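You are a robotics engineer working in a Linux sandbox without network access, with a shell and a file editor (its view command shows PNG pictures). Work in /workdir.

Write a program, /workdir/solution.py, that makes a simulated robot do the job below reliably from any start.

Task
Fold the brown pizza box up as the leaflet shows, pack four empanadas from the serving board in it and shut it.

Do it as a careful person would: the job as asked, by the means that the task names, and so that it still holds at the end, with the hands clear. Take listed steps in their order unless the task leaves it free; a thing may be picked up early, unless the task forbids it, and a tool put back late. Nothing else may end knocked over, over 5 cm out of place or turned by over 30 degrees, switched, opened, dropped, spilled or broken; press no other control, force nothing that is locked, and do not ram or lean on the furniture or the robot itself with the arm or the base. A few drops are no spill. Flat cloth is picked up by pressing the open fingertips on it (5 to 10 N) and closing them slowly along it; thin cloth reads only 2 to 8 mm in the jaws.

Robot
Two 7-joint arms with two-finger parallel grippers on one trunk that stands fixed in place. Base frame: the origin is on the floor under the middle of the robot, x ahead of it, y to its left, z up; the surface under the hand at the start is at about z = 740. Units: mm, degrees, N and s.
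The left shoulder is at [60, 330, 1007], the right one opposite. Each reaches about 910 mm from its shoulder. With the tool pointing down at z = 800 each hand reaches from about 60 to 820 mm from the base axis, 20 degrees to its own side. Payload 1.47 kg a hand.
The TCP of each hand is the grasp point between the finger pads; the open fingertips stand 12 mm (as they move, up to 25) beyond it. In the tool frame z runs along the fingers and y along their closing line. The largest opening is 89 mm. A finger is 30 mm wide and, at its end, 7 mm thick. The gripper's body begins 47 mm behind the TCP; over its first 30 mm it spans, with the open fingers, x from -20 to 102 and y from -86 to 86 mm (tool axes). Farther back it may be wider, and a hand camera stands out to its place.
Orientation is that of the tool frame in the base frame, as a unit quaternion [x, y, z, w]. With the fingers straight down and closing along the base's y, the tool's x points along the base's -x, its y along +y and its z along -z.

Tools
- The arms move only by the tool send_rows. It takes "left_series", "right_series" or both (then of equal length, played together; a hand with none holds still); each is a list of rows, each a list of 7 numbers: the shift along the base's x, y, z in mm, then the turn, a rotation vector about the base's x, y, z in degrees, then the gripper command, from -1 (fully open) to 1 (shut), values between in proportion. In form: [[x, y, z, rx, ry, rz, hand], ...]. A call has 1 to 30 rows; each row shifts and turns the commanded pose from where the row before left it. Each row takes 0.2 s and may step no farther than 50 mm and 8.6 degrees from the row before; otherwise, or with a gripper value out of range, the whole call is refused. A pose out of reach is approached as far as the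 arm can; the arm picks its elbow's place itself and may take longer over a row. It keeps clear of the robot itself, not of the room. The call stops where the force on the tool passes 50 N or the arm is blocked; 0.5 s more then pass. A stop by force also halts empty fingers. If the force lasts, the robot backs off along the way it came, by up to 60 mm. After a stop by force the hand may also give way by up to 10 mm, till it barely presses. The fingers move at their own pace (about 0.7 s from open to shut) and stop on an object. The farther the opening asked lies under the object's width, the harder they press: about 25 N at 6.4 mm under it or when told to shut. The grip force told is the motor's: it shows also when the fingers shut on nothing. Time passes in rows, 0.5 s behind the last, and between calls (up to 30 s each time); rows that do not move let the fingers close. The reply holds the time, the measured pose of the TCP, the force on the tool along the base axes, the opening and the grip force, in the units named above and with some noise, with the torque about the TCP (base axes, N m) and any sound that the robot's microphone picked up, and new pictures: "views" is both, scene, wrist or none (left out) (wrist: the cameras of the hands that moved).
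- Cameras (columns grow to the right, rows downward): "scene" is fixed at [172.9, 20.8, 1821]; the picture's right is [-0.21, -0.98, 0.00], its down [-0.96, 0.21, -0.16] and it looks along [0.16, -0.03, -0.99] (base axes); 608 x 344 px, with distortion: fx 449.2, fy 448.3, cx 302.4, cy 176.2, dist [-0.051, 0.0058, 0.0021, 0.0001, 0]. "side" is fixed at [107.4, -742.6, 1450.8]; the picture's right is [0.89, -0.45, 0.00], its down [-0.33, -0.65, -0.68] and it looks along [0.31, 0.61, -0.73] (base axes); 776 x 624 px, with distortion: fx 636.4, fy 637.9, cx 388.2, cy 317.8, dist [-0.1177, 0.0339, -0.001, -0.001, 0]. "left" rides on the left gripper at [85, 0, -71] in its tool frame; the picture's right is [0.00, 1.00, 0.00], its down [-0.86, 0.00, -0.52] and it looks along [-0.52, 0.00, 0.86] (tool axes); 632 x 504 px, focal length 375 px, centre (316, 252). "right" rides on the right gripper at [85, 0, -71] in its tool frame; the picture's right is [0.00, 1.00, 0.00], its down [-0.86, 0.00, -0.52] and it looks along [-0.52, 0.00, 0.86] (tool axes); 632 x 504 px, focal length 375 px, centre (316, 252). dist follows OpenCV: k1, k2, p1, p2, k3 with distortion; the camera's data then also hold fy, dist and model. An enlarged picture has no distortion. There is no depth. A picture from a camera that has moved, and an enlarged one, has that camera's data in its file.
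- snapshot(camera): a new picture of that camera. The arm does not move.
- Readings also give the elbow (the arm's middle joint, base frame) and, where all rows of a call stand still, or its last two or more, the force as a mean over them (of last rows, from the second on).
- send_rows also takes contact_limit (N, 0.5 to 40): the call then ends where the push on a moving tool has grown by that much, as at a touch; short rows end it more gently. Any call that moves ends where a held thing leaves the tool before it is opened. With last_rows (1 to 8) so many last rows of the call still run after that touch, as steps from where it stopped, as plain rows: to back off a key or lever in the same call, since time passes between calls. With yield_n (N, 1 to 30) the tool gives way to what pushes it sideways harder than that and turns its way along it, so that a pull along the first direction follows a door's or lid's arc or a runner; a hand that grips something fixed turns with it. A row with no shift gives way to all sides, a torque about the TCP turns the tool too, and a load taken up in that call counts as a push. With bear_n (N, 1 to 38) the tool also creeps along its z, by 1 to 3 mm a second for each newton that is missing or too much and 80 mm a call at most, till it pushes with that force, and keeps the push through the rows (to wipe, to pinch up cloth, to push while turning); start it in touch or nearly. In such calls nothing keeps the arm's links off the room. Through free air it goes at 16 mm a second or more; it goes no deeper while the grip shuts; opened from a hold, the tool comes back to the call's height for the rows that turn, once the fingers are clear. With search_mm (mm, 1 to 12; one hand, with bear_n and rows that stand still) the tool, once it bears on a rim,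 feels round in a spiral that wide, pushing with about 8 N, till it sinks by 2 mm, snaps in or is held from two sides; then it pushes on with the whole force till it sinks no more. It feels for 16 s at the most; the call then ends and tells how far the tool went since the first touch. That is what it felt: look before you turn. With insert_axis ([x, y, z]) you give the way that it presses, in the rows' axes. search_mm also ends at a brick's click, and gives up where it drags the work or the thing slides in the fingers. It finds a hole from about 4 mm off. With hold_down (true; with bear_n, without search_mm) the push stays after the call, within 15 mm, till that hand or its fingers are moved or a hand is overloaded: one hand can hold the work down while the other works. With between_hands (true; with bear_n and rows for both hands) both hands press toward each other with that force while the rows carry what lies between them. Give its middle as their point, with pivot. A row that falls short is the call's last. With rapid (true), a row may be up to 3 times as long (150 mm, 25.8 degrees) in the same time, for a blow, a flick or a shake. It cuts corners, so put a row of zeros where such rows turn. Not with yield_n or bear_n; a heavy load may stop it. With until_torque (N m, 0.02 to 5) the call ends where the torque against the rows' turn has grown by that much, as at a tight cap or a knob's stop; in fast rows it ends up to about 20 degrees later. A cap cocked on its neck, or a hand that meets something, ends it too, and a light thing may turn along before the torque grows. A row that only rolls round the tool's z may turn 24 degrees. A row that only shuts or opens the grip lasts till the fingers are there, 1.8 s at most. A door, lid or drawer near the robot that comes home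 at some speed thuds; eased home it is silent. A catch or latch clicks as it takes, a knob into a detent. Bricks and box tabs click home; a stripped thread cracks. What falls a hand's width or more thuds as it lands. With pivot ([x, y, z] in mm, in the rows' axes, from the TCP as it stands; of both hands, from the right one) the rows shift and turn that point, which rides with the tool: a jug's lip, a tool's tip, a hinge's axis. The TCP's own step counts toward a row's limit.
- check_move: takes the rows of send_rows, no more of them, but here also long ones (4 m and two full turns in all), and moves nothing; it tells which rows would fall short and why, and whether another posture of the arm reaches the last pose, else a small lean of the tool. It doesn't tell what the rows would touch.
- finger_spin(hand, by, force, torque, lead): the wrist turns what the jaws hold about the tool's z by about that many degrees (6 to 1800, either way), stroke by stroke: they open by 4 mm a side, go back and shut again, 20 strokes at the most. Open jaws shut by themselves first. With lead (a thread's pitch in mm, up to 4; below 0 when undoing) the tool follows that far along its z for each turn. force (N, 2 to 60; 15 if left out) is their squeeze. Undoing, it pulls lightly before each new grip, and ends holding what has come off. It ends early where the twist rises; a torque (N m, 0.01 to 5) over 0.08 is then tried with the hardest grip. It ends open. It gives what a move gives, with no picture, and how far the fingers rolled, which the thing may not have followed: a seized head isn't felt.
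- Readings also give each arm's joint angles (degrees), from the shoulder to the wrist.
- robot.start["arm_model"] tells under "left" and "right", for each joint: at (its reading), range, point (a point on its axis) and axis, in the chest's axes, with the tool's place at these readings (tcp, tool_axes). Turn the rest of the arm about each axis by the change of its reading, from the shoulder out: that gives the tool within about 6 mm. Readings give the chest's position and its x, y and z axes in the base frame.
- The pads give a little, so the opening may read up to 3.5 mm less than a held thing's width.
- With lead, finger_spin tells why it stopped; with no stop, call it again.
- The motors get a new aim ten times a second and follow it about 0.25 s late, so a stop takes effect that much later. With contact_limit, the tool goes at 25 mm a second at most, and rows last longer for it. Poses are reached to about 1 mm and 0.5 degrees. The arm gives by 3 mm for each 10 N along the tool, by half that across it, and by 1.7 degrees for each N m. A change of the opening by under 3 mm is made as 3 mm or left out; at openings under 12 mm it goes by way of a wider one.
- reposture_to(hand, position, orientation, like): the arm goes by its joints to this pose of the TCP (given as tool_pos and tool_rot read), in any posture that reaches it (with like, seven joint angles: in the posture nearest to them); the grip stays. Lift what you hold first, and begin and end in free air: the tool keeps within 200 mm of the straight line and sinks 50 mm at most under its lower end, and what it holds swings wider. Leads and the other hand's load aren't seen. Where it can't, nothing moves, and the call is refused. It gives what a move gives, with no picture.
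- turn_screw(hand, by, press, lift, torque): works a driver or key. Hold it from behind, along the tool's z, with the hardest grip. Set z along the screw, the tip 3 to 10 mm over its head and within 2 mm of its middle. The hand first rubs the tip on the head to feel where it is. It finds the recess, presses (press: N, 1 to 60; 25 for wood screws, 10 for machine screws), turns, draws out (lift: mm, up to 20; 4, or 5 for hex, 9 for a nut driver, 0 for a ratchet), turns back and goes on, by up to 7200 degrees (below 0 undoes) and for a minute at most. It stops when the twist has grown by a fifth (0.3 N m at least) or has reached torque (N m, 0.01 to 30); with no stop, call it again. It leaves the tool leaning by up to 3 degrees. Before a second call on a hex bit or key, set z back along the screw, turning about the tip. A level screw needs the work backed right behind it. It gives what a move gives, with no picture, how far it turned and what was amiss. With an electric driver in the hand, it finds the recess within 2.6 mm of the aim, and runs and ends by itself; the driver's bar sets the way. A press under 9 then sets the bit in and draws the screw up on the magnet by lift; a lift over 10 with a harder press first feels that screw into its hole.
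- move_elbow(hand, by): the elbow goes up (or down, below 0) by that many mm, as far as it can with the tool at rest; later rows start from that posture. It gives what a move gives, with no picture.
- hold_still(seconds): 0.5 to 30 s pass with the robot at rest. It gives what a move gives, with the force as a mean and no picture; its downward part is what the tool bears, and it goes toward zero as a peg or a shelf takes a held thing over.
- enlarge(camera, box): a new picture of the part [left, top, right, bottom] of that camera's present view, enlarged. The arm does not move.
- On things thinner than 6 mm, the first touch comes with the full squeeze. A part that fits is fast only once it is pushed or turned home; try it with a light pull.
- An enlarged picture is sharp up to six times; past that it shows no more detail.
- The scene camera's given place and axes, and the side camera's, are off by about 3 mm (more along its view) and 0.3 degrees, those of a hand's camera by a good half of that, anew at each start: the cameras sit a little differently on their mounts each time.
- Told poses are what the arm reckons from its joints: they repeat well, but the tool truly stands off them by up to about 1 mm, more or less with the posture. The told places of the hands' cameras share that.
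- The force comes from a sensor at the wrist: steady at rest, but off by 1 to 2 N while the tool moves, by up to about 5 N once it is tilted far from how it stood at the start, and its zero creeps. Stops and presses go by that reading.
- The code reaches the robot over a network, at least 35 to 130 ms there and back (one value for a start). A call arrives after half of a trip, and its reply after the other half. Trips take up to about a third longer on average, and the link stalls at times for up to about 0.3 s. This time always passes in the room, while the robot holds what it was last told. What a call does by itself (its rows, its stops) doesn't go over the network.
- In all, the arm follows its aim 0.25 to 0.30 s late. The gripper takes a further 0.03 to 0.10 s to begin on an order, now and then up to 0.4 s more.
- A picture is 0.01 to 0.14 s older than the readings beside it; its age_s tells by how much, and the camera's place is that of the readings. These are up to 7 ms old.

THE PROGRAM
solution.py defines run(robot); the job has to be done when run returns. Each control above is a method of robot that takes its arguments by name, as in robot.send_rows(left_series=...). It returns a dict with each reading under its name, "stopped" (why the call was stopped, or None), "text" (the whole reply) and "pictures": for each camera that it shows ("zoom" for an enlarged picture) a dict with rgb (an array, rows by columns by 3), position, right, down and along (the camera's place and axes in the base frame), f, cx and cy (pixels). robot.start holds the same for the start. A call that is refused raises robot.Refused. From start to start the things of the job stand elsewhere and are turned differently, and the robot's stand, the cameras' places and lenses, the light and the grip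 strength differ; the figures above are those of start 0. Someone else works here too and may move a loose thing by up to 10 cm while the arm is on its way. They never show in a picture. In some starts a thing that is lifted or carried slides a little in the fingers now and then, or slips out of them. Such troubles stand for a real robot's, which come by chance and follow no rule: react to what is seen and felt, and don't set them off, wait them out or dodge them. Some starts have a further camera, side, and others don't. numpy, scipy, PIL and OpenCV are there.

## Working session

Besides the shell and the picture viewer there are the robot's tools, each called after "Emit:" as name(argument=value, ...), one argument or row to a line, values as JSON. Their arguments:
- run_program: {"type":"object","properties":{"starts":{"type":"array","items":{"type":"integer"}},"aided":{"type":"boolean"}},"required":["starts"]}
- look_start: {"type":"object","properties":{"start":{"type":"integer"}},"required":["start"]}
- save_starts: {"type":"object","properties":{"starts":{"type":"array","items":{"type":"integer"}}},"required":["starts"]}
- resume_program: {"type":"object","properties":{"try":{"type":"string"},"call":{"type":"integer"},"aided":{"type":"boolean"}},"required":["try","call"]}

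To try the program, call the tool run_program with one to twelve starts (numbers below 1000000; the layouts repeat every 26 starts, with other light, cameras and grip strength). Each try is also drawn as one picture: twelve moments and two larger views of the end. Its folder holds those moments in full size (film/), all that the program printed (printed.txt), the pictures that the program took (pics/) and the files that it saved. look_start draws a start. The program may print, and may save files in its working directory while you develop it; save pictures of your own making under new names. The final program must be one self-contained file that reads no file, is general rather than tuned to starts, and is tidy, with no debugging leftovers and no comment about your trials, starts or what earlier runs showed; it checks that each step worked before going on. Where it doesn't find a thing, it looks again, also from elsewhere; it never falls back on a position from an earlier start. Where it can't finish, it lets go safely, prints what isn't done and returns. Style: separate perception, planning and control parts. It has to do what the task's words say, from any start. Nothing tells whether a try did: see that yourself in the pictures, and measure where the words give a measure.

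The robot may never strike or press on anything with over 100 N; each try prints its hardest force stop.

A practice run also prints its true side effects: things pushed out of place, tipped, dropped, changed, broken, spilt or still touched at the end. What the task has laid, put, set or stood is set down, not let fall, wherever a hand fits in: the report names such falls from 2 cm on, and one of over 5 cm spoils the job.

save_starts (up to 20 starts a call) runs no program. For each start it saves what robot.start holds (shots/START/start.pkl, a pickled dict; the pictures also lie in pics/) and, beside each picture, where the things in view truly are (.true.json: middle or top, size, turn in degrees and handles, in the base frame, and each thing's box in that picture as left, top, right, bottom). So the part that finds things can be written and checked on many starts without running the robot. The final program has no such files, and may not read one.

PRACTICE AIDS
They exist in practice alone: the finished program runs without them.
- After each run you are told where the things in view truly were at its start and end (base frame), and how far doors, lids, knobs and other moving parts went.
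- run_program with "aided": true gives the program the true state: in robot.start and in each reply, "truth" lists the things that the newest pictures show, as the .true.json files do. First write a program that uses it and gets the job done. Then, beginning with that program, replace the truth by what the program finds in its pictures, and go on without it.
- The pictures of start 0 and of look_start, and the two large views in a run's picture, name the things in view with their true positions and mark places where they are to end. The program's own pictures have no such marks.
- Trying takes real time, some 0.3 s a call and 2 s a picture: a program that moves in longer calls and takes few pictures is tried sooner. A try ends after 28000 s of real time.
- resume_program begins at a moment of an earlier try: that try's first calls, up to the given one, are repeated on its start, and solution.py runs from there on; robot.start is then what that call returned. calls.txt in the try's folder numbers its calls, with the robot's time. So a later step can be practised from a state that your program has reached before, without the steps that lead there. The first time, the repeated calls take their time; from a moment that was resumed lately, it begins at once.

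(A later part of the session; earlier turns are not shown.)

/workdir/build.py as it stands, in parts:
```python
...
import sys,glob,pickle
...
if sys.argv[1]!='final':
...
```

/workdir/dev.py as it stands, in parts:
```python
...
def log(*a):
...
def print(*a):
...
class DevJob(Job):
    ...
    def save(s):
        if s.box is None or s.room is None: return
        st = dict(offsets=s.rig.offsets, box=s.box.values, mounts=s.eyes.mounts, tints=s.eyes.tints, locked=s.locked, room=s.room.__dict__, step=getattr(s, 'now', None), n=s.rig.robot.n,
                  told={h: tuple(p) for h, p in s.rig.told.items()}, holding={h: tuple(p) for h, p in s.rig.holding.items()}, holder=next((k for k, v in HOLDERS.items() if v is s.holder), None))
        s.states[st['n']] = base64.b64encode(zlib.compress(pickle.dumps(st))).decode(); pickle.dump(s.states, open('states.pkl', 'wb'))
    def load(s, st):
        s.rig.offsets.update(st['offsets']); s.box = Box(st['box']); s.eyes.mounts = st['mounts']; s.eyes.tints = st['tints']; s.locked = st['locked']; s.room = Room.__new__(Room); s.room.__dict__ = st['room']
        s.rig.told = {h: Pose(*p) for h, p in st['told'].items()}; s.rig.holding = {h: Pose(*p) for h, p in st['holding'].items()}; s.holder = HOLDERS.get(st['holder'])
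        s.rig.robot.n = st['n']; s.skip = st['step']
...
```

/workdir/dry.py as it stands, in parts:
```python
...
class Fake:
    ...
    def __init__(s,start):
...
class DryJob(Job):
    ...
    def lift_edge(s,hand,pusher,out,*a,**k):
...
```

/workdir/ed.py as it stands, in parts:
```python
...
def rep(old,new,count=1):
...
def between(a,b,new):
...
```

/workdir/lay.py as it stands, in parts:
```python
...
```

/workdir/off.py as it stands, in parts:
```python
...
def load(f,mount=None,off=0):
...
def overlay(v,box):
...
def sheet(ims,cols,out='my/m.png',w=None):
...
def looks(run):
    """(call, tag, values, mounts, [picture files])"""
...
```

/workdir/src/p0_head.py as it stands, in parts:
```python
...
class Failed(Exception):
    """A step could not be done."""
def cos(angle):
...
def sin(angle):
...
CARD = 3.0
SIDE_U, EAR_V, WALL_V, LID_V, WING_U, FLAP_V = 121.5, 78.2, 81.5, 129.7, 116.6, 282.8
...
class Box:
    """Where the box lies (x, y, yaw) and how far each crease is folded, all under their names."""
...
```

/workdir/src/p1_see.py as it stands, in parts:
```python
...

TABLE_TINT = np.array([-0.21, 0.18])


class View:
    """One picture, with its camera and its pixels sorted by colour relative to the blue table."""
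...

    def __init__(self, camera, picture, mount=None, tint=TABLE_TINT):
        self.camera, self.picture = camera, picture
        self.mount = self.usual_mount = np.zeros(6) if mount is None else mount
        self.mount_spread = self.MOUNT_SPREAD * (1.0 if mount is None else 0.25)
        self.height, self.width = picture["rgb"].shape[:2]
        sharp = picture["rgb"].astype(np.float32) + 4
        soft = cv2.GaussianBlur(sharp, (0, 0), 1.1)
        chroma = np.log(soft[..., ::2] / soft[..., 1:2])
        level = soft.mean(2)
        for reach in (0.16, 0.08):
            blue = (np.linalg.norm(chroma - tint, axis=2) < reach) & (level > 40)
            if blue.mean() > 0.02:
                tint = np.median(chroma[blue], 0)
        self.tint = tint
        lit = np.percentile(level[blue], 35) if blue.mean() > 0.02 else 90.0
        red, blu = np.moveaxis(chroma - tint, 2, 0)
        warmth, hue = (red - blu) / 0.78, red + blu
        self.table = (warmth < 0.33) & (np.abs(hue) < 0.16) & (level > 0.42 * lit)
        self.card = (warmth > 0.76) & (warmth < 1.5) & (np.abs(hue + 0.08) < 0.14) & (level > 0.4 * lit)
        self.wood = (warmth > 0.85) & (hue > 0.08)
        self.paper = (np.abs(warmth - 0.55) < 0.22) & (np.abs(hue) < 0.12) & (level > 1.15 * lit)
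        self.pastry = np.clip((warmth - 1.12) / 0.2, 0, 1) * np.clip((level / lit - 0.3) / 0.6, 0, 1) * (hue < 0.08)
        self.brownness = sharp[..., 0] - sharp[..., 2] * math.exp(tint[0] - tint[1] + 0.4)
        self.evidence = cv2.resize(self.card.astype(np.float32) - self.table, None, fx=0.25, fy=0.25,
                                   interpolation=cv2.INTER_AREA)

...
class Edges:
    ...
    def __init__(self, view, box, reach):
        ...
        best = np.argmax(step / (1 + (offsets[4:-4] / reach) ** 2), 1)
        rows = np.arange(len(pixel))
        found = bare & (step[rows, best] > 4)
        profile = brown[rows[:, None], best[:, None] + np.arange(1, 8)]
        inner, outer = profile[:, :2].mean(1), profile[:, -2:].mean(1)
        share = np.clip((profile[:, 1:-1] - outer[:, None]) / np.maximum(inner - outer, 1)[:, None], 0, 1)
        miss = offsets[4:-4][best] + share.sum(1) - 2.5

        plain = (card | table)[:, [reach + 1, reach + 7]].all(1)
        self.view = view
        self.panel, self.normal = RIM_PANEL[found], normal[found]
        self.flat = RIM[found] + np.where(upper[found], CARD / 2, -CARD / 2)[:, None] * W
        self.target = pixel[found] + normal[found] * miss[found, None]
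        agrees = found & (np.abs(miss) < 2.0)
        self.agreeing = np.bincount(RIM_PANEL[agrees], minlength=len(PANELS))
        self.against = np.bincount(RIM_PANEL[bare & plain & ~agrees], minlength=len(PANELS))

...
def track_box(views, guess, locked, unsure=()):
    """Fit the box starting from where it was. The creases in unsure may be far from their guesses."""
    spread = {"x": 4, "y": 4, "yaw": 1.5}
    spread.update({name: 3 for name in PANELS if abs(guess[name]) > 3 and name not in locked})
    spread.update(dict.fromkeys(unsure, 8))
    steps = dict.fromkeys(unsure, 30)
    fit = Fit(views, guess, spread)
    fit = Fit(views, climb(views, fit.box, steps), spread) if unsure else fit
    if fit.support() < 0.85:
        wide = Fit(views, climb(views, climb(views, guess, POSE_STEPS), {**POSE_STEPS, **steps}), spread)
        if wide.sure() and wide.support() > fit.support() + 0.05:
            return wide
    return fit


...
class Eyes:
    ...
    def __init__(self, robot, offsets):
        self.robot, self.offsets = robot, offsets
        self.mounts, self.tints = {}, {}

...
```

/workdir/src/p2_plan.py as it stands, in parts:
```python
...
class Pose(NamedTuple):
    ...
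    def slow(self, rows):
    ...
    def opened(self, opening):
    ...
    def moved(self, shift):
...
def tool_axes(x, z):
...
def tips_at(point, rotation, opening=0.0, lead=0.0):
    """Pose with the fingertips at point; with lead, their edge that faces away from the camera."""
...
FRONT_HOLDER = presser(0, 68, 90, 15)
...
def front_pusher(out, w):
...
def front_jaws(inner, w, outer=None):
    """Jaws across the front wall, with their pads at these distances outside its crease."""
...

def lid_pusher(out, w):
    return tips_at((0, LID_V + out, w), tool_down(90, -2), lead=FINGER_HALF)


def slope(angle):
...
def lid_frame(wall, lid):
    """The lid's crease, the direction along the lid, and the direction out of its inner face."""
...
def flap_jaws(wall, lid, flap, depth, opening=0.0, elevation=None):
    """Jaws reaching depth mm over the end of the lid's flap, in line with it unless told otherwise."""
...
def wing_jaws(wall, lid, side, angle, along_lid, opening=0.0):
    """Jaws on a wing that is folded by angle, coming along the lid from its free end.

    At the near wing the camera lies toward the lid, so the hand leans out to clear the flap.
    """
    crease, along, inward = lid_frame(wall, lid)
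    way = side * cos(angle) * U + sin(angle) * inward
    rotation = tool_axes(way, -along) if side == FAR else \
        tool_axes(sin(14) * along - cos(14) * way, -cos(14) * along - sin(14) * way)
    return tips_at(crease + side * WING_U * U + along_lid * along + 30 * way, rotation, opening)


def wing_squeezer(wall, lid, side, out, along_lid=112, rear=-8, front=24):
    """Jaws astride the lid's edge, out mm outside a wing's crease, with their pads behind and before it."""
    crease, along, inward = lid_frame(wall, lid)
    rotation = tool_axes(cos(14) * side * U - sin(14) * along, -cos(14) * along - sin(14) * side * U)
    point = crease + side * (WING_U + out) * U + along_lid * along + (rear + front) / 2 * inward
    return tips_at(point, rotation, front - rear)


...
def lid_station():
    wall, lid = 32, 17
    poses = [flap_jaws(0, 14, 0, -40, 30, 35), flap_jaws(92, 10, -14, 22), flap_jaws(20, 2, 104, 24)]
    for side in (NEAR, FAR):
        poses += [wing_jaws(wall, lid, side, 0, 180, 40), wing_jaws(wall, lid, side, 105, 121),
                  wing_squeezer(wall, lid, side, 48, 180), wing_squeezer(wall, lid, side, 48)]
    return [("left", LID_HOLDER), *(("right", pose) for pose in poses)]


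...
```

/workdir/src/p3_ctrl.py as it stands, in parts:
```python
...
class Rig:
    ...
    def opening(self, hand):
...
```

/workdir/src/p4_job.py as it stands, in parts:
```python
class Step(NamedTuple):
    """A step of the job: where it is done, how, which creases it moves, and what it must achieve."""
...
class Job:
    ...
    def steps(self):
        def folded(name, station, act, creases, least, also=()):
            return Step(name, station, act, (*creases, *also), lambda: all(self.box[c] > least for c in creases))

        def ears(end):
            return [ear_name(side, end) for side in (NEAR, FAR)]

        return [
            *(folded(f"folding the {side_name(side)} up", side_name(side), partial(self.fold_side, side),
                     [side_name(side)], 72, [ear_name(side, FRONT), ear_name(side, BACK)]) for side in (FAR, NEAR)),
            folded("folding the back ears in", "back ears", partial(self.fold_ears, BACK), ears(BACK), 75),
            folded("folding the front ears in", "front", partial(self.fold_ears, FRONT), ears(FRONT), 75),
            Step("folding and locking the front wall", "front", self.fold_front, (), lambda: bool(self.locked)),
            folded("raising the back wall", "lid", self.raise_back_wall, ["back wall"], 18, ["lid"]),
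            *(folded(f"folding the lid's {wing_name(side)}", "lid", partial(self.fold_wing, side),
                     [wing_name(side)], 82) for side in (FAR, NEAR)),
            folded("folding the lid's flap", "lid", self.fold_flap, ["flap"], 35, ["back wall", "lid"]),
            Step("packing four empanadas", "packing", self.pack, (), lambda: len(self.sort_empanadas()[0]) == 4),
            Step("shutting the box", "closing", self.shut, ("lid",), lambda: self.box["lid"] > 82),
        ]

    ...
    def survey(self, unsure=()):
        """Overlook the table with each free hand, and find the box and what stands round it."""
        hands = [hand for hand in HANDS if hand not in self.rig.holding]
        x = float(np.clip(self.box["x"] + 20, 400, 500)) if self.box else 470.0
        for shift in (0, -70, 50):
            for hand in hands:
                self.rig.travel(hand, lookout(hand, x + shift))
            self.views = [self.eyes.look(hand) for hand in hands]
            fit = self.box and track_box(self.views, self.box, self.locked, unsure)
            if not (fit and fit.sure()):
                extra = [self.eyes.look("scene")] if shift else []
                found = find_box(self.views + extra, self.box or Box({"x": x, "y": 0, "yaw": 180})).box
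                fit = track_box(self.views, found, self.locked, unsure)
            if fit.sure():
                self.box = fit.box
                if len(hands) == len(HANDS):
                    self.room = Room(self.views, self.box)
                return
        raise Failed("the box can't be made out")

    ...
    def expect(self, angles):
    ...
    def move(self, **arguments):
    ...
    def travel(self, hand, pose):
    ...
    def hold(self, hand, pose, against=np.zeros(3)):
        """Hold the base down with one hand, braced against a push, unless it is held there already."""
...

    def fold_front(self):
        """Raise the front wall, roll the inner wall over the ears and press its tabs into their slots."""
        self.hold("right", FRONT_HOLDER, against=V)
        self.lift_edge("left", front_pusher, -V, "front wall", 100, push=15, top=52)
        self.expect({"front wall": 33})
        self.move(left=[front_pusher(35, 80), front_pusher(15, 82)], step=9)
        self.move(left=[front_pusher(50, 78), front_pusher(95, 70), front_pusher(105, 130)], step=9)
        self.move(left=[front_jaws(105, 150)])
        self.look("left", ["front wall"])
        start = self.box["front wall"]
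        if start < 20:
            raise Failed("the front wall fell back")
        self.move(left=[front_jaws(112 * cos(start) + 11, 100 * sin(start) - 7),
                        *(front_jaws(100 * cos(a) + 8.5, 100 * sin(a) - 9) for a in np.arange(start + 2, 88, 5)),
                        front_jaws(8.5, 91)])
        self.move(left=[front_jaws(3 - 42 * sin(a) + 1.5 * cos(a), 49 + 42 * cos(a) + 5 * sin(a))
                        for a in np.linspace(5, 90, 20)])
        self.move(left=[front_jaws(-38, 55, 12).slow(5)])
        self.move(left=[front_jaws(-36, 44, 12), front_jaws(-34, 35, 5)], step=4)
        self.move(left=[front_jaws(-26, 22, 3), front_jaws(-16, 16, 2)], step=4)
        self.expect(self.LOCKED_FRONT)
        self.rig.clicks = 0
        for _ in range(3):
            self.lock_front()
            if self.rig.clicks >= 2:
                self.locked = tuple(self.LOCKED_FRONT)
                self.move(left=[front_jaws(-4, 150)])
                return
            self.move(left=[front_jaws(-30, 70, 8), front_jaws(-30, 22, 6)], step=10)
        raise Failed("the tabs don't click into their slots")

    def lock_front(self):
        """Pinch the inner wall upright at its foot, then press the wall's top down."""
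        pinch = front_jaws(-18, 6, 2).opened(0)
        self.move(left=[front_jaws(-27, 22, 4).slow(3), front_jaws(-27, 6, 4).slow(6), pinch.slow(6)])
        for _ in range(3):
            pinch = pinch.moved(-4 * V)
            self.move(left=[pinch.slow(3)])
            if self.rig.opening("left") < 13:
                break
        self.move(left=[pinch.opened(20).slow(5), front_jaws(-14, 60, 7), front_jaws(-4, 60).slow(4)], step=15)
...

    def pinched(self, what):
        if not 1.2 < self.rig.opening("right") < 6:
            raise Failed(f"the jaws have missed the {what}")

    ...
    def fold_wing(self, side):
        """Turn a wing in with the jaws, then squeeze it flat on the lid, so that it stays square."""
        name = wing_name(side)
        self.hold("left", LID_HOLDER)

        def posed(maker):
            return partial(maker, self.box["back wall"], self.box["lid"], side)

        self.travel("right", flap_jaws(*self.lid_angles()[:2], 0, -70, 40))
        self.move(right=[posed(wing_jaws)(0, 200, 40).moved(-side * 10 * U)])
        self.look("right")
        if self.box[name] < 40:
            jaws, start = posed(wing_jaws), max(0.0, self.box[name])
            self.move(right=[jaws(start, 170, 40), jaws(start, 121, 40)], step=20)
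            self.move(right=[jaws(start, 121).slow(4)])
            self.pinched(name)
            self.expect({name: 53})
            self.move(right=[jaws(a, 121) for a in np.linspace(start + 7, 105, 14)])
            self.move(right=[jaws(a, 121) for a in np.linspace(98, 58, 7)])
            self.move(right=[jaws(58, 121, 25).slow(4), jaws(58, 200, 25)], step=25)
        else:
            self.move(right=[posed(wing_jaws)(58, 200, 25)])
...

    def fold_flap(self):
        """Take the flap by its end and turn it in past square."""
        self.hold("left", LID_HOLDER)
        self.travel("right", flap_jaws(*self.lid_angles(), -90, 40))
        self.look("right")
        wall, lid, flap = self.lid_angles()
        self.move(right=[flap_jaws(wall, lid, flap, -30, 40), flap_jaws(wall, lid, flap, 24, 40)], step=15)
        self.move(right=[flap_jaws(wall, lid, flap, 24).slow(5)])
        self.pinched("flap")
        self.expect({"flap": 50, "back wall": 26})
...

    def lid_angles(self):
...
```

```bash
cd /workdir; cat > t8.py <<'E'
from off import *
import zlib,base64
S=pickle.load(open('runs/038_start24/states.pkl','rb'))
for n in sorted(S):
    st=pickle.loads(zlib.decompress(base64.b64decode(S[n]))); print(n,{k:np.round(v,2).tolist() for k,v in st['tints'].items()})
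L=looks('038_start24'); ims=[]
for l in L:
    if l[0] in (84,88,97,105):
        for f in l[4]:
            v=load(f); print(l[0],f,np.round(v.tint,2))
            c=np.zeros_like(v.picture['rgb']); c[v.table]=(40,60,200); c[v.card]=(200,150,80); c[v.wood]=(200,0,0); c[v.paper]=255; c[v.pastry>0.5]=(255,255,0)
            if 'right' in f: ims+=[overlay(v,Box(l[2])),c]
sheet(ims,4,w=400)
E
python3 t8.py
```

```text
4 {'left': [-0.23999999463558197, 0.17000000178813934], 'right': [-0.25999999046325684, 0.23000000417232513]}
23 {'left': [-0.23999999463558197, 0.17000000178813934], 'right': [-0.27000001072883606, 0.23000000417232513]}
39 {'left': [-0.23999999463558197, 0.17000000178813934], 'right': [-0.27000001072883606, 0.23000000417232513]}
63 {'left': [-0.23999999463558197, 0.17000000178813934], 'right': [-0.27000001072883606, 0.23000000417232513]}
88 {'left': [-0.23999999463558197, 0.17000000178813934], 'right': [-0.27000001072883606, 0.23000000417232513]}
105 {'left': [-0.23999999463558197, 0.17000000178813934], 'right': [-0.10999999940395355, 0.11999999731779099]}
121 {'left': [-0.23999999463558197, 0.17000000178813934], 'right': [-0.10999999940395355, 0.10999999940395355]}
137 {'left': [-0.23999999463558197, 0.1599999964237213], 'right': [-0.10999999940395355, 0.10000000149011612]}
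88 runs/038_start24/pics/111_left.png [-0.24  0.16]
88 runs/038_start24/pics/112_right.png [-0.27  0.23]
97 runs/038_start24/pics/122_right.png [-0.1   0.11]
105 runs/038_start24/pics/130_left.png [-0.24  0.16]
105 runs/038_start24/pics/131_right.png [-0.27  0.23]
```

View /workdir/my/m.png

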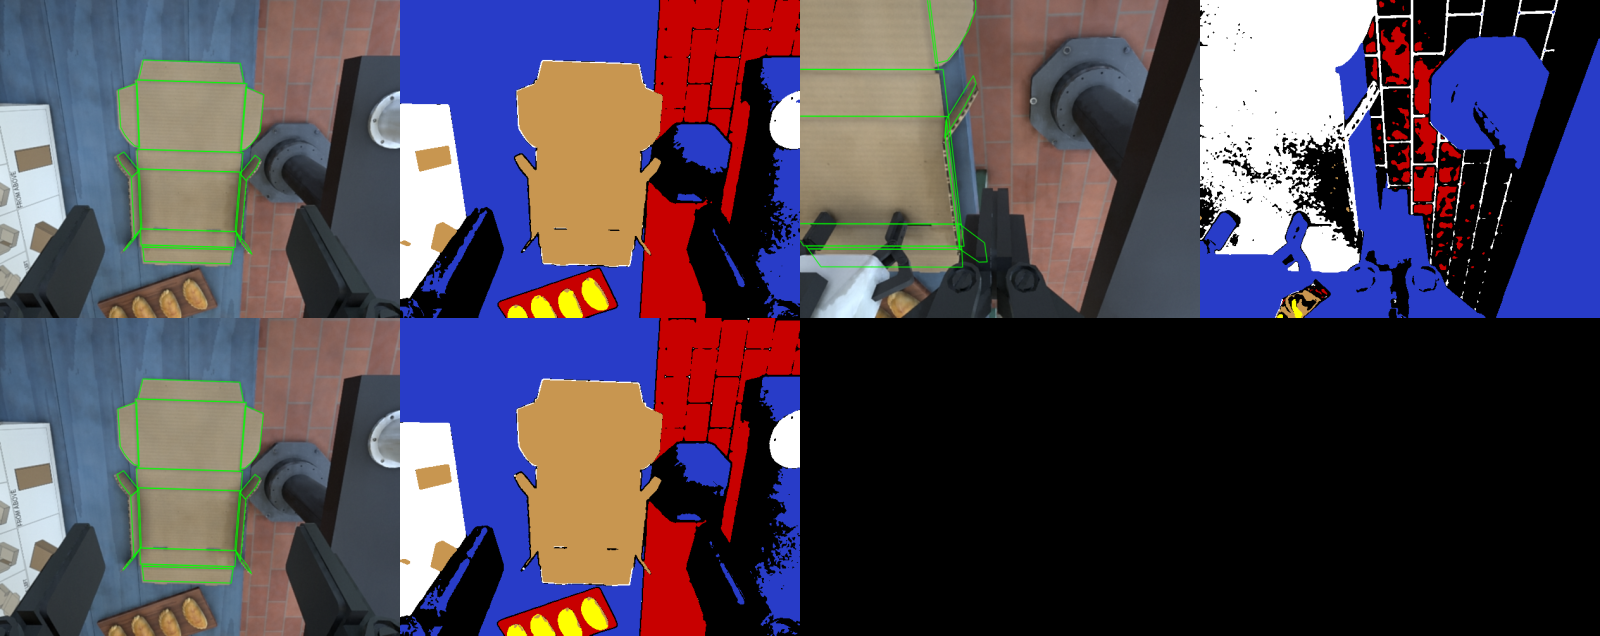

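```bash
cd /workdir
cat > t8.py <<'E'
from off import *
for run in ('038_start4','038_start7'):
    out={'left':[],'right':[]}
    for l in looks(run)[::2]:
        for f in l[4]:
            v=load(f); lev=cv2.GaussianBlur(v.picture['rgb'].astype(np.float32)+4,(0,0),1.1).mean(2)
            if v.camera in out and v.table.mean()>0.01: out[v.camera].append('%s%.0f/%.0f'%(l[1][0],np.percentile(lev[v.table],35),np.median(lev[v.card])))
    print(run,*('\n '+k+' '+' '.join(o) for k,o in out.items()))
E
python3 t8.py; cat ed.py; cat dry.py | head -80
```

```text
038_start4 
 left s87/135 l87/114 l83/116 c81/126 l68/124 s80/122 l95/120 s81/120 l76/94 s77/107 l87/103 s83/95 l96/104 s78/97 s84/107 s74/90 s77/91 s77/84 s79/81 
 right s83/114 l81/106 l88/113 l91/118 l85/112 s78/108 l73/120 s83/115 s87/127 l94/117 l95/80 s84/107 l87/89 l81/72 s80/91 s88/98 s87/95 s92/100 s83/88 s82/84 l94/87
038_start7 
 left s72/114 l82/116 l81/119 c74/120 s75/123 s78/125 l78/113 s80/119 l77/97 l84/97 l86/104 s76/101 s77/95 s80/98 s78/96 s80/98 
 right s74/109 l92/124 l74/102 l78/107 l68/95 s80/115 l86/117 s86/122 l63/104 s78/108 s77/109 l81/107 l80/104 s73/101 l88/116 s75/96 l73/53 s76/92 s73/92 s72/90 s77/97
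import glob
def rep(old,new,count=1):
    hits=[f for f in sorted(glob.glob('src/p*.py'))+['dev.py'] if old in open(f).read()]
    assert len(hits)==1,(old[:60],hits); s=open(hits[0]).read(); assert s.count(old)==count,(old[:60],s.count(old)); open(hits[0],'w').write(s.replace(old,new))
def between(a,b,new):
    hits=[f for f in sorted(glob.glob('src/p*.py'))+['dev.py'] if a in open(f).read()]
    assert len(hits)==1,(a[:60],hits); s=open(hits[0]).read(); i=s.index(a); j=s.index(b,i) if b else len(s); open(hits[0],'w').write(s[:i]+new+s[j:])
import sys,pickle,glob,time
exec(''.join(open(f).read() for f in sorted(glob.glob('src/p*.py'))))
from lay import truth
def true_pose(T):
    b=T['box']; return dict(x=b['centre'][0],y=b['centre'][1],yaw=b['yaw']%360)
def seed_ik(arm,pose,q):
    q=q.copy(); free=[0,1,3,4,5,6]; w=np.array([1/300]*3+[1]*3)
    for _ in range(30):
        p,R,J=arm.forward(q); e=w*np.r_[pose.position-p,np.radians(to_rotvec(pose.rotation@R.T))]
        if np.abs(e).max()<2e-3: return q
        J=w[:,None]*J[:,free]; d=np.degrees(J.T@np.linalg.solve(J@J.T+1e-4*np.eye(6),e)); q[free]+=d*min(1,20/np.abs(d).max())
def chain(arm,q):
    rot,shift,P=np.eye(3),np.zeros(3),[]
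    for p,a,d in zip(arm.points,arm.axes,q-arm.at):
        P.append(rot@p+shift); t=turned(a,d); rot,shift=rot@t,shift+rot@(p-t@p)
    tcp=rot@arm.tcp+shift; R=rot@arm.tool
    L=[P[1]-[0,0,200],P[1],P[2],P[3],P[4],P[6],tcp-100*R[:,2]]
    return np.concatenate([np.linspace(a,b,8) for a,b in zip(L,L[1:])])
def hand_cloud(pose):
    f=pose.opening/2; t=tip_length(pose.opening); b=45+0.4*pose.opening
    P=[(x,s*(f+y),z) for s in(-1,1) for x in(-12,12) for y,z in((4,t),(8,t-25),(14,t-48))]+[(0,s*b,z) for s in(-1,1) for z in(-50,-80)]+[(x,y,z) for x,y,z in((100,0,-60),(100,0,-90),(60,0,-70),(-60,0,-110),(-35,0,-90),(0,0,-60))]+[(40*cos(a),50*sin(a),z) for a in range(0,360,45) for z in(-110,-150)]
    return pose.position+np.array(P)@pose.rotation.T
class Fake:
    class Refused(Exception): pass
    def __init__(s,start):
        s.start=start; s.arms={h:Arm(start,h) for h in HANDS}; s.q={h:np.array(start[h+'_joint angles'],float) for h in HANDS}
        s.pose={h:Pose(np.array(start[h+'_tool_pos']),Rotation.from_quat(start[h+'_tool_rot']).as_matrix(),88.9) for h in HANDS}; s.t=0; s.worst={}; s.tag=''; s.calls=0
    def note(s,k,v):
        if v<s.worst.get(k,(1e9,))[0]: s.worst[k]=(round(float(v)),s.tag)
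    def check(s,jump=''):
        for h in HANDS:
            a=s.arms[h]; s.note('joint',min((s.q[h]-a.low).min(),(a.high-s.q[h]).min()))
            s.note('room',s.job.room.clearance(hand_points(s.pose[h])).min() if s.job.room else 999)
            s.note('reach',a.reach_margin(s.pose[h].position,s.pose[h].rotation[:,2])); s.note('q5sing',abs(sin(s.q[h][5]))*57)
        A,B=(chain(s.arms[h],s.q[h]) for h in HANDS); s.note('arms'+jump,np.linalg.norm(A[:,None]-B,axis=2).min())
        A,B=(hand_cloud(s.pose[h]) for h in HANDS); s.note('hands'+jump,np.linalg.norm(A[:,None]-B,axis=2).min())
        if jump and s.job.box:
            R=s.job.box.place(RIM_PANEL,RIM); s.note('jumpbox',np.linalg.norm(hand_cloud(s.pose[s.jh])[:,None]-R,axis=2).min())
    def reply(s,**k):
        r=dict(stopped=None,text='heard: click, click',clock=s.t); s.calls+=1
        for h in HANDS:
            p=s.pose[h]; r.update({h+'_tool_pos':p.position,h+'_tool_rot':Rotation.from_matrix(p.rotation).as_quat(),h+'_opening':max(p.opening,3),h+'_gripper_force':3.5*(p.opening<44),h+'_ft_force':[0,0,30.*('bear_n' in k)]})
        return r
    def send_rows(s,left_series=None,right_series=None,**k):
        ser={h:v for h,v in(('left',left_series),('right',right_series)) if v}; n=len(next(iter(ser.values()))); assert n<=30 and all(len(v)==n for v in ser.values())
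        for i in range(n):
            dt=0.2
            for h,v in ser.items():
                r=np.array(v[i]); assert np.linalg.norm(r[:3])<=50 and np.linalg.norm(r[3:6])<=8.6
                p=s.pose[h]; s.pose[h]=Pose(p.position+r[:3],from_rotvec(r[3:6])@p.rotation,(1-r[6])/2*OPEN); q=seed_ik(s.arms[h],s.pose[h],s.q[h])
                if q is None: s.note('NOIK '+h,0)
                else: s.q[h]=q
                if 'contact_limit' in k: dt=max(dt,np.linalg.norm(r[:3])/25)
            s.t+=dt; s.check()
        s.t+=0.7; return s.reply(**k)
    def reposture_to(s,hand,position,orientation,like):
        q0=s.q[hand]; s.jh=hand
        for f in np.linspace(0.05,1,20):
            s.q[hand]=q0+f*(np.array(like)-q0); p,R,_=s.arms[hand].forward(s.q[hand]); s.pose[hand]=Pose(p,R,s.pose[hand].opening); s.check('J')
        s.t+=3; return s.reply()
def room_of(i,start,box):
    vs=[View(c,start['pictures'][c]) for c in('left','right','scene','side')]
    for v in vs[2:]: v.paper=v.paper&False; v.wood=v.wood&False; v.pastry=v.pastry*0
    vs[0].paper=vs[0].paper&False
    r=Room(vs,box); T=truth(i); E=np.array([e['centre'] for e in T['emp'].values()]); c=E.mean(0); d=np.linalg.svd(E-c)[2][0]; n=np.cross(W,d); g=table_grid(4)-c
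    r.gap=np.hypot(np.maximum(0,np.abs(g@d)-158),np.maximum(0,np.abs(g@n)-73)); return r
class DryJob(Job):
    def survey(s,unsure=()):
        x=float(np.clip(s.box['x']+20,400,500))
        for h in HANDS:
            if h not in s.rig.holding: s.rig.travel(h,lookout(h,x))
        s.room=s.ROOM
    def look(s,hand,unsure=()): s.rig.robot.t+=0.3
    def calibrate(s):
        for hand,poses in CALIBRATION_POSES.items():
            home=s.rig.told[hand]
            for p in poses: s.travel(hand,p)
            s.rig.travel(hand,home)
        s.eyes.mounts={1:1}
    def lift_edge(s,hand,pusher,out,*a,**k):
```

```bash
cd /workdir; cat > /tmp/e.py <<'E'
from ed import *
# light learnt in overviews only
between('''    def __init__(self, camera, picture, mount=None, tint=TABLE_TINT):''','''        red, blu = np.moveaxis''','''    def __init__(self, camera, picture, mount=None, light=None):
        """light is the table's tint and brightness; if left out, the table must fill much of the picture."""
        self.camera, self.picture = camera, picture
        self.mount = self.usual_mount = np.zeros(6) if mount is None else mount
        self.mount_spread = self.MOUNT_SPREAD * (1.0 if mount is None else 0.25)
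        self.height, self.width = picture["rgb"].shape[:2]
        sharp = picture["rgb"].astype(np.float32) + 4
        soft = cv2.GaussianBlur(sharp, (0, 0), 1.1)
        chroma = np.log(soft[..., ::2] / soft[..., 1:2])
        level = soft.mean(2)
        self.light = tint, lit = light or table_light(chroma, level)
''')
rep('''TABLE_TINT = np.array([-0.21, 0.18])
''','''def table_light(chroma, level):
    """The tint (log red and blue over green) and the brightness of the blue table in a picture."""
    tint, lit = np.array([-0.21, 0.18]), 80.0
    for reach in (0.16, 0.08):
        blue = (np.linalg.norm(chroma - tint, axis=2) < reach) & (level > 40)
        if blue.mean() > 0.02:
            tint, lit = np.median(chroma[blue], 0), np.percentile(level[blue], 35)
    return tint, lit
''')
between('''        self.mounts, self.tints = {}, {}''',None,'''        self.mounts, self.lights = {}, {}

    def look(self, camera, overview=False):
        """A new view. The light is judged from overviews alone, since close views may show no table."""
        picture = self.robot.snapshot(camera=camera)["pictures"][camera]
        picture = {**picture, "position": picture["position"] - self.offsets.get(camera, np.zeros(3))}
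        view = View(camera, picture, self.mounts.get(camera), None if overview else self.lights.get(camera))
        self.lights[camera] = view.light
        return view


''')
rep("self.views = [self.eyes.look(hand) for hand in hands]","self.views = [self.eyes.look(hand, overview=True) for hand in hands]")
rep("tints=s.eyes.tints,","lights=s.eyes.lights,"); rep("s.eyes.tints = st['tints']","s.eyes.lights = st.get('lights') or {k: (v, 80.) for k, v in st['tints'].items()}")
rep('''        plain = (card | table)[:, [reach + 1, reach + 7]].all(1)
''','''        plain = (card | table)[:, [reach + 1, reach + 7]].all(1)
        plain &= table[:, reach + 1] | (along(view.table, range(3, 100, 3)).sum(1) > 2.5)
''')
# wings
between('''    """Jaws on a wing that is folded by angle''','''    return tips_at(crease + side * WING_U * U + along_lid''','''    """Jaws on a wing that is folded by angle, coming along the lid and leaning out to clear the flap."""
    crease, along, inward = lid_frame(wall, lid)
    way = side * cos(angle) * U + sin(angle) * inward
    rotation = tool_axes(side * (sin(14) * along - cos(14) * way), -cos(14) * along - sin(14) * way)
''')
rep("along_lid=112, rear=-8, front=24):","along_lid=112, rear=-9, front=26):")
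rep("wing_jaws(wall, lid, side, 105, 121),","wing_jaws(wall, lid, side, 132, 121),")
between('''        if self.box[name] < 40:
            jaws, start''','''    def fold_flap''','''        if self.box[name] < 58:
            jaws, start = posed(wing_jaws), max(0.0, self.box[name])
            self.move(right=[jaws(start, 200, 40), jaws(start, 170, 40), jaws(start, 121, 40)], step=20)
            self.move(right=[jaws(start, 121).slow(4)])
            self.pinched(name)
            self.expect({name: 66})
            self.move(right=[jaws(a, 121) for a in np.linspace(start + 7, 132, 18)])
            self.move(right=[jaws(a, 121) for a in np.linspace(125, 70, 8)])
            self.move(right=[jaws(70, 121, 25).slow(4), jaws(70, 200, 25)], step=25)
        else:
            self.move(right=[posed(wing_jaws)(70, 200, 25)])
        self.move(right=[posed(wing_squeezer)(35, 200), posed(wing_squeezer)(48, 175)])
        self.look("right")
        squeezer = posed(wing_squeezer)
        self.expect({name: 90})
        self.move(right=[squeezer(48)], step=20)
        self.move(right=[squeezer(11), squeezer(5, rear=0, front=32)], step=5)
        self.move(right=[squeezer(-10, rear=0, front=29)], step=5)
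        self.move(right=[squeezer(-10, rear=3, front=3).slow(4)])
        self.move(right=[squeezer(-10, rear=-5).slow(6), squeezer(5, rear=-6).slow(3), squeezer(22).slow(6),
                         squeezer(48), squeezer(40, 190), squeezer(-50, 260)])

''')
# front
rep('''def lid_pusher(out, w):''','''def top_crease(wall):
    """How far out and up the crease along the top of the front wall lies."""
    return 48 * cos(wall), CARD / 2 + 48 * sin(wall)


def top_jaws(wall, top, depth=11, opening=0.0):
    """Jaws in line with the inner wall, their tips depth mm from the crease along the front wall's top."""
    out, w = top_crease(wall)
    way = slope(180 - wall - top)
    return tips_at((15, -WALL_V - out, w) + depth * way, tool_axes(-U, -way), opening)


def top_roller(wall, top, radius=39):
    """Shut fingers behind the inner wall, touching it radius mm from the crease along the wall's top."""
    out, w = top_crease(wall)
    angle = wall + top
    out += max(radius * cos(angle), 52 * cos(angle)) + 8.5 * sin(min(angle, 90)) - 4 * max(0.0, -cos(angle))
    return front_jaws(out, w + radius * sin(angle))


def lid_pusher(out, w):''')
between('''    def fold_front(self):''','''    def pinched(self, what):''','''    def fold_front(self):
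        """Raise the front wall, roll the inner wall over the ears and press its tabs into their slots."""
        self.hold("right", FRONT_HOLDER, against=V)
        if self.box["wall top"] + self.box["inner wall"] < 30:
            self.crease_wall_top()
        self.travel("left", front_jaws(70, 170))
        self.look("left", ["front wall", "wall top"])
        if self.box["wall top"] + self.box["inner wall"] < 30:
            raise Failed("the front wall's top hasn't creased")
        if self.box["wall top"] + self.box["inner wall"] < 150:
            self.roll_inner_wall()
        else:
            self.move(left=[front_jaws(-30, 90, 8), front_jaws(-30, 22, 6)], step=10)
        for u in (0, 45, -70, 0):
            self.lock_front(u)
            if self.rig.clicks >= 2:
                self.locked = tuple(self.LOCKED_FRONT)
                self.move(left=[front_jaws(-4, 150)])
                return
            self.move(left=[front_jaws(-30, 70, 8), front_jaws(-30, 22, 6)], step=10)
        raise Failed("the tabs don't click into their slots")

    def crease_wall_top(self):
        """Stand the front panels up, pinch the inner wall and keep it upright while the front wall sinks again."""
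        if self.box["front wall"] < 20:
            self.lift_edge("left", front_pusher, -V, "front wall", 100, push=15, top=52)
            self.expect({"front wall": 33})
            self.move(left=[front_pusher(35, 80), front_pusher(15, 82)], step=9)
            self.move(left=[front_pusher(50, 78), front_pusher(95, 70), front_pusher(105, 130)], step=9)
        self.travel("left", front_jaws(60, 150, 110))
        self.look("left", ["front wall"])
        start = self.box["front wall"]
        if start < 20:
            raise Failed("the front wall fell back")

        def behind(out, w):
            return front_jaws(out - 50, w, out)

        self.move(left=[behind(112 * cos(start) + 3, 125), behind(112 * cos(start) + 3, 100 * sin(start) - 9),
                        *(behind(100 * cos(a) + 1.5, 100 * sin(a) - 11) for a in np.arange(start + 2, 84, 5)),
                        behind(11, 88)])
        self.move(left=[behind(11, 61), top_jaws(86, 4).slow(6)], step=10)
        if not 1.2 < self.rig.opening("left") < 6:
            raise Failed("the jaws have missed the inner wall")
        self.expect({"front wall": 24, "wall top": 48})
        self.move(left=[top_jaws(90 - a, a + 18 * (a / 82) ** 2) for a in np.linspace(8, 82, 20)])
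        self.move(left=[top_jaws(8 + 18 * s, 100 - 46 * s) for s in np.linspace(0.15, 1, 7)])
        self.move(left=[top_jaws(26, 54, 11, 26).slow(4), top_jaws(26, 54, 100, 26)], step=20)

    def roll_inner_wall(self):
        """Push the front wall upright and the inner wall over the ears, then fold it down with a fingertip."""
        wall, top = self.box["front wall"], self.box["wall top"] + self.box["inner wall"]
        start = top_roller(wall, top).moved(-12 * V)
        self.move(left=[start.moved(60 * W), start])
        self.expect({"front wall": 45, "wall top": 50, "inner wall": 40})
        self.move(left=[top_roller(wall + (89 - wall) * s, top + (92 - top) * s ** 2) for s in np.linspace(0, 1, 26)])
        self.move(left=[front_jaws(-38, 53, 12).slow(5)])
        self.move(left=[front_jaws(-36, 44, 12), front_jaws(-34, 35, 5)], step=4)
        self.move(left=[front_jaws(-26, 22, 3), front_jaws(-16, 16, 2)], step=4)

    def lock_front(self, u):
        """Pinch the inner wall upright at its foot, then press the wall's top down, u mm from the pinch."""
        pinch = front_jaws(-18, 6, 2).opened(0)
        self.move(left=[front_jaws(-27, 22, 4).slow(3), front_jaws(-27, 6, 4).slow(6), pinch.slow(6)])
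        for _ in range(4):
            pinch = pinch.moved(-4 * V)
            self.move(left=[pinch.slow(3)])
            if self.rig.opening("left") < 13:
                break
        else:
            raise Failed("the inner wall won't go down")
        self.expect(self.LOCKED_FRONT)
        above = front_jaws(-4, 60).moved(u * U)
        self.move(left=[pinch.opened(20).slow(5), front_jaws(-14, 60, 7), above.slow(4)], step=15)
        self.move(left=[above.moved(-7 * W), above.moved(-17 * W).slow(8)], step=10)
        self.move(left=[above.moved(10 * W)], step=10)

''')
rep('''Step("folding and locking the front wall", "front", self.fold_front, (), lambda: bool(self.locked)),''','''Step("folding and locking the front wall", "front", self.fold_front, ("front wall", "wall top"),
                 lambda: bool(self.locked)),''')
rep('''    spread.update(dict.fromkeys(unsure, 8))
    steps = dict.fromkeys(unsure, 30)''','''    unsure = [name for name in unsure if name not in locked]
    spread.update(dict.fromkeys(unsure, 8))
    steps = dict.fromkeys(unsure, 30)''')
E
python3 /tmp/e.py; sed -n 80,140p dry.py
```

```text
    def lift_edge(s,hand,pusher,out,*a,**k):
        s.force=lambda h:15*out; Job.lift_edge(s,hand,pusher,out,*a,**k); del s.force
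    def slide(s,m,goal):
        s.moves.append('%s>(%d,%d,%d)'%(s.rig.robot.tag.split()[-1] if 0 else s.st[:6],goal['x'],goal['y'],goal['yaw'])); t=s.rig.robot.tag; s.rig.robot.tag='slide '+s.st; Job.slide(s,m,goal); s.rig.robot.tag=t
    def place(s,st):
        s.st=st; Job.place(s,st); b=s.box; m=Placer(s.rig.arms,s.room).margin(np.array([[b['x'],b['y'],b['yaw']]]),STATIONS[st])[0]
        if m<0: s.moves.append('[%s %d]'%(st,m))
    def carry_out(s,step):
        s.rig.robot.tag=step.name.replace('folding ','').replace('the ',''); return Job.carry_out(s,step)
    def sort_empanadas(s): return s.packed,s.loose
    def measure_empanada(s,e):
        az=grasp_azimuth(s.rig.arms['left'],s.room,e); s.rig.travel('left',tips_at(e.foot+135*W,tool_down(az),OPEN)); return e,az
    def carry(s,e,slot):
        s.room=type('R',(),dict(clearance=s.ROOM.leaflet_clearance,leaflet_clearance=s.ROOM.leaflet_clearance))
        Job.carry(s,e,slot); s.packed[slot]=e; s.loose=[o for o in s.loose if o is not e]
for i in map(int,sys.argv[1:]) if len(sys.argv)>1 else range(26):
    start=pickle.load(open(f'shots/{i}/start.pkl','rb')); T=truth(i); f=Fake(start); j=DryJob(f); f.job=j; j.moves=[]
    j.box=Box(true_pose(T)); j.ROOM=room_of(i,start,j.box); j.packed={}; j.loose=[Empanada(np.array([*e['centre'][:2],752.]),e['yaw'],1) for e in T['emp'].values()]
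    out=[]; _p=print; print=lambda *a:out.append(' '.join(map(str,a))); j.run(); print=_p
    lim={'joint':8,'room':5,'reach':-8,'arms':125,'armsJ':125,'hands':22,'handsJ':30,'jumpbox':25,'q5sing':12}
    print(i,'foot %d'%j.ROOM.foot[1] if j.ROOM.foot else 'NOFOOT','t=%d'%f.t,f.calls,' '.join(j.moves),{k:v for k,v in f.worst.items() if v[0]<lim.get(k,1)},out[:-1][:2] if 'Not' in out[-1] else '',flush=True)
```

```bash
cd /workdir; cat > /tmp/e.py <<'E'
from ed import *
between('''def top_roller(wall, top, radius=39):''','''def lid_pusher(out, w):''','''def top_roller(wall, top):
    """Shut fingers that touch the inner wall's outer face near its end."""
    out, w = top_crease(wall)
    angle = wall + top
    over = max(0.0, -cos(angle))
    radius = 38 + 7 * over ** 2
    out += max(radius * cos(angle), 52 * cos(angle)) + 8.5 - 1.5 * over
    return front_jaws(out, w + radius * sin(angle) + 1.5 * over)


''')
E
python3 /tmp/e.py; sed -i 's/def look(s,hand,unsure=()): s.rig.robot.t+=0.3/def look(s,hand,unsure=()): s.rig.robot.t+=0.3/' dry.py; time timeout 560 python3 dry.py 0 4 7 15 24 25
```

```text
0 foot 605 t=715 290 far si>(370,-100,176) back e>(420,-90,192) front>(360,-120,200) {'joint': (-2, "lid's far wing"), 'arms': (118, 'near side up')} 
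4 foot 708 t=703 284 far si>(440,-170,200) front>(390,-220,184) packin>(380,-200,188) {'joint': (-4, "lid's far wing"), 'armsJ': (90, 'far side up'), 'arms': (122, 'shutting box')} 
7 foot 642 t=675 269 far si>(380,-30,196) lid>(330,-180,196) {'joint': (-7, "lid's far wing"), 'q5sing': (10, 'back ears in'), 'armsJ': (93, 'far side up'), 'arms': (122, 'shutting box')} 
15 foot 685 t=669 269 near s>(450,-160,196) lid>(390,-190,188) {'joint': (-3, "lid's far wing"), 'arms': (122, 'shutting box')} 
24 foot 846 t=703 284 far si>(510,-140,180) front>(530,-140,200) [front 0] [front 0] lid>(510,-100,176) {'reach': (-15, 'slide far side'), 'arms': (116, 'near side up')} 
25 foot 565 t=775 314 far si>(340,-240,176) near s>(420,-230,176) [near side -22] back e>(390,-330,200) front>(330,-230,176) lid>(330,-230,188) {'joint': (-9, "lid's far wing"), 'reach': (-21, 'near side up'), 'arms': (122, 'shutting box')} 
real	0m51.458s
user	0m49.611s
sys	0m0.974s
```

```bash
cd /workdir; cat > /tmp/e.py <<'E'
from ed import *
rep("rotation = tool_axes(side * (sin(14) * along - cos(14) * way), -cos(14) * along - sin(14) * way)","rotation = tool_axes(sin(14) * along - cos(14) * way, -cos(14) * along - sin(14) * way)")
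rep('''        self.travel("right", flap_jaws(*self.lid_angles()[:2], 0, -70, 40))
        self.move(right=[posed(wing_jaws)(0, 200, 40).moved(-side * 10 * U)])
        self.look("right")
''','''        self.travel("right", posed(wing_jaws)(60, 255, 40))
        self.move(right=[posed(wing_jaws)(self.box[name], 200, 40)])
        self.look("right")
''')
rep("self.move(right=[jaws(start, 200, 40), jaws(start, 170, 40), jaws(start, 121, 40)], step=20)","self.move(right=[jaws(start, 170, 40), jaws(start, 121, 40)], step=20)")
rep('''        else:
            self.move(right=[posed(wing_jaws)(70, 200, 25)])
''','')
E
python3 /tmp/e.py; time timeout 560 python3 dry.py 0 4 7 15 24 25
```

```text
0 foot 605 t=717 290 far si>(370,-100,176) back e>(420,-90,192) front>(360,-120,200) {'joint': (5, 'back ears in'), 'arms': (118, 'near side up')} 
4 foot 708 t=706 284 far si>(440,-170,200) front>(390,-220,184) packin>(380,-200,188) {'joint': (-3, 'near side up'), 'armsJ': (90, 'far side up'), 'arms': (122, 'shutting box')} 
7 foot 642 t=678 269 far si>(380,-30,196) lid>(330,-180,196) {'joint': (6, 'back ears in'), 'q5sing': (10, 'back ears in'), 'armsJ': (93, 'far side up'), 'arms': (122, 'shutting box')} 
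15 foot 685 t=672 269 near s>(450,-160,196) lid>(390,-190,188) {'joint': (2, 'near side up'), 'arms': (122, 'shutting box')} 
24 foot 846 t=705 284 far si>(510,-140,180) front>(530,-140,200) [front 0] [front 0] lid>(510,-100,176) {'reach': (-15, 'slide far side'), 'arms': (116, 'near side up')} 
25 foot 565 t=778 314 far si>(340,-240,176) near s>(420,-230,176) [near side -22] back e>(390,-330,200) front>(330,-230,176) lid>(330,-230,188) {'joint': (-6, 'back ears in'), 'reach': (-21, 'near side up'), 'arms': (122, 'shutting box')} 
real	0m52.586s
user	0m51.176s
sys	0m1.223s
```

```bash
cd /workdir; python3 build.py dev
```

```text
(no output)
```

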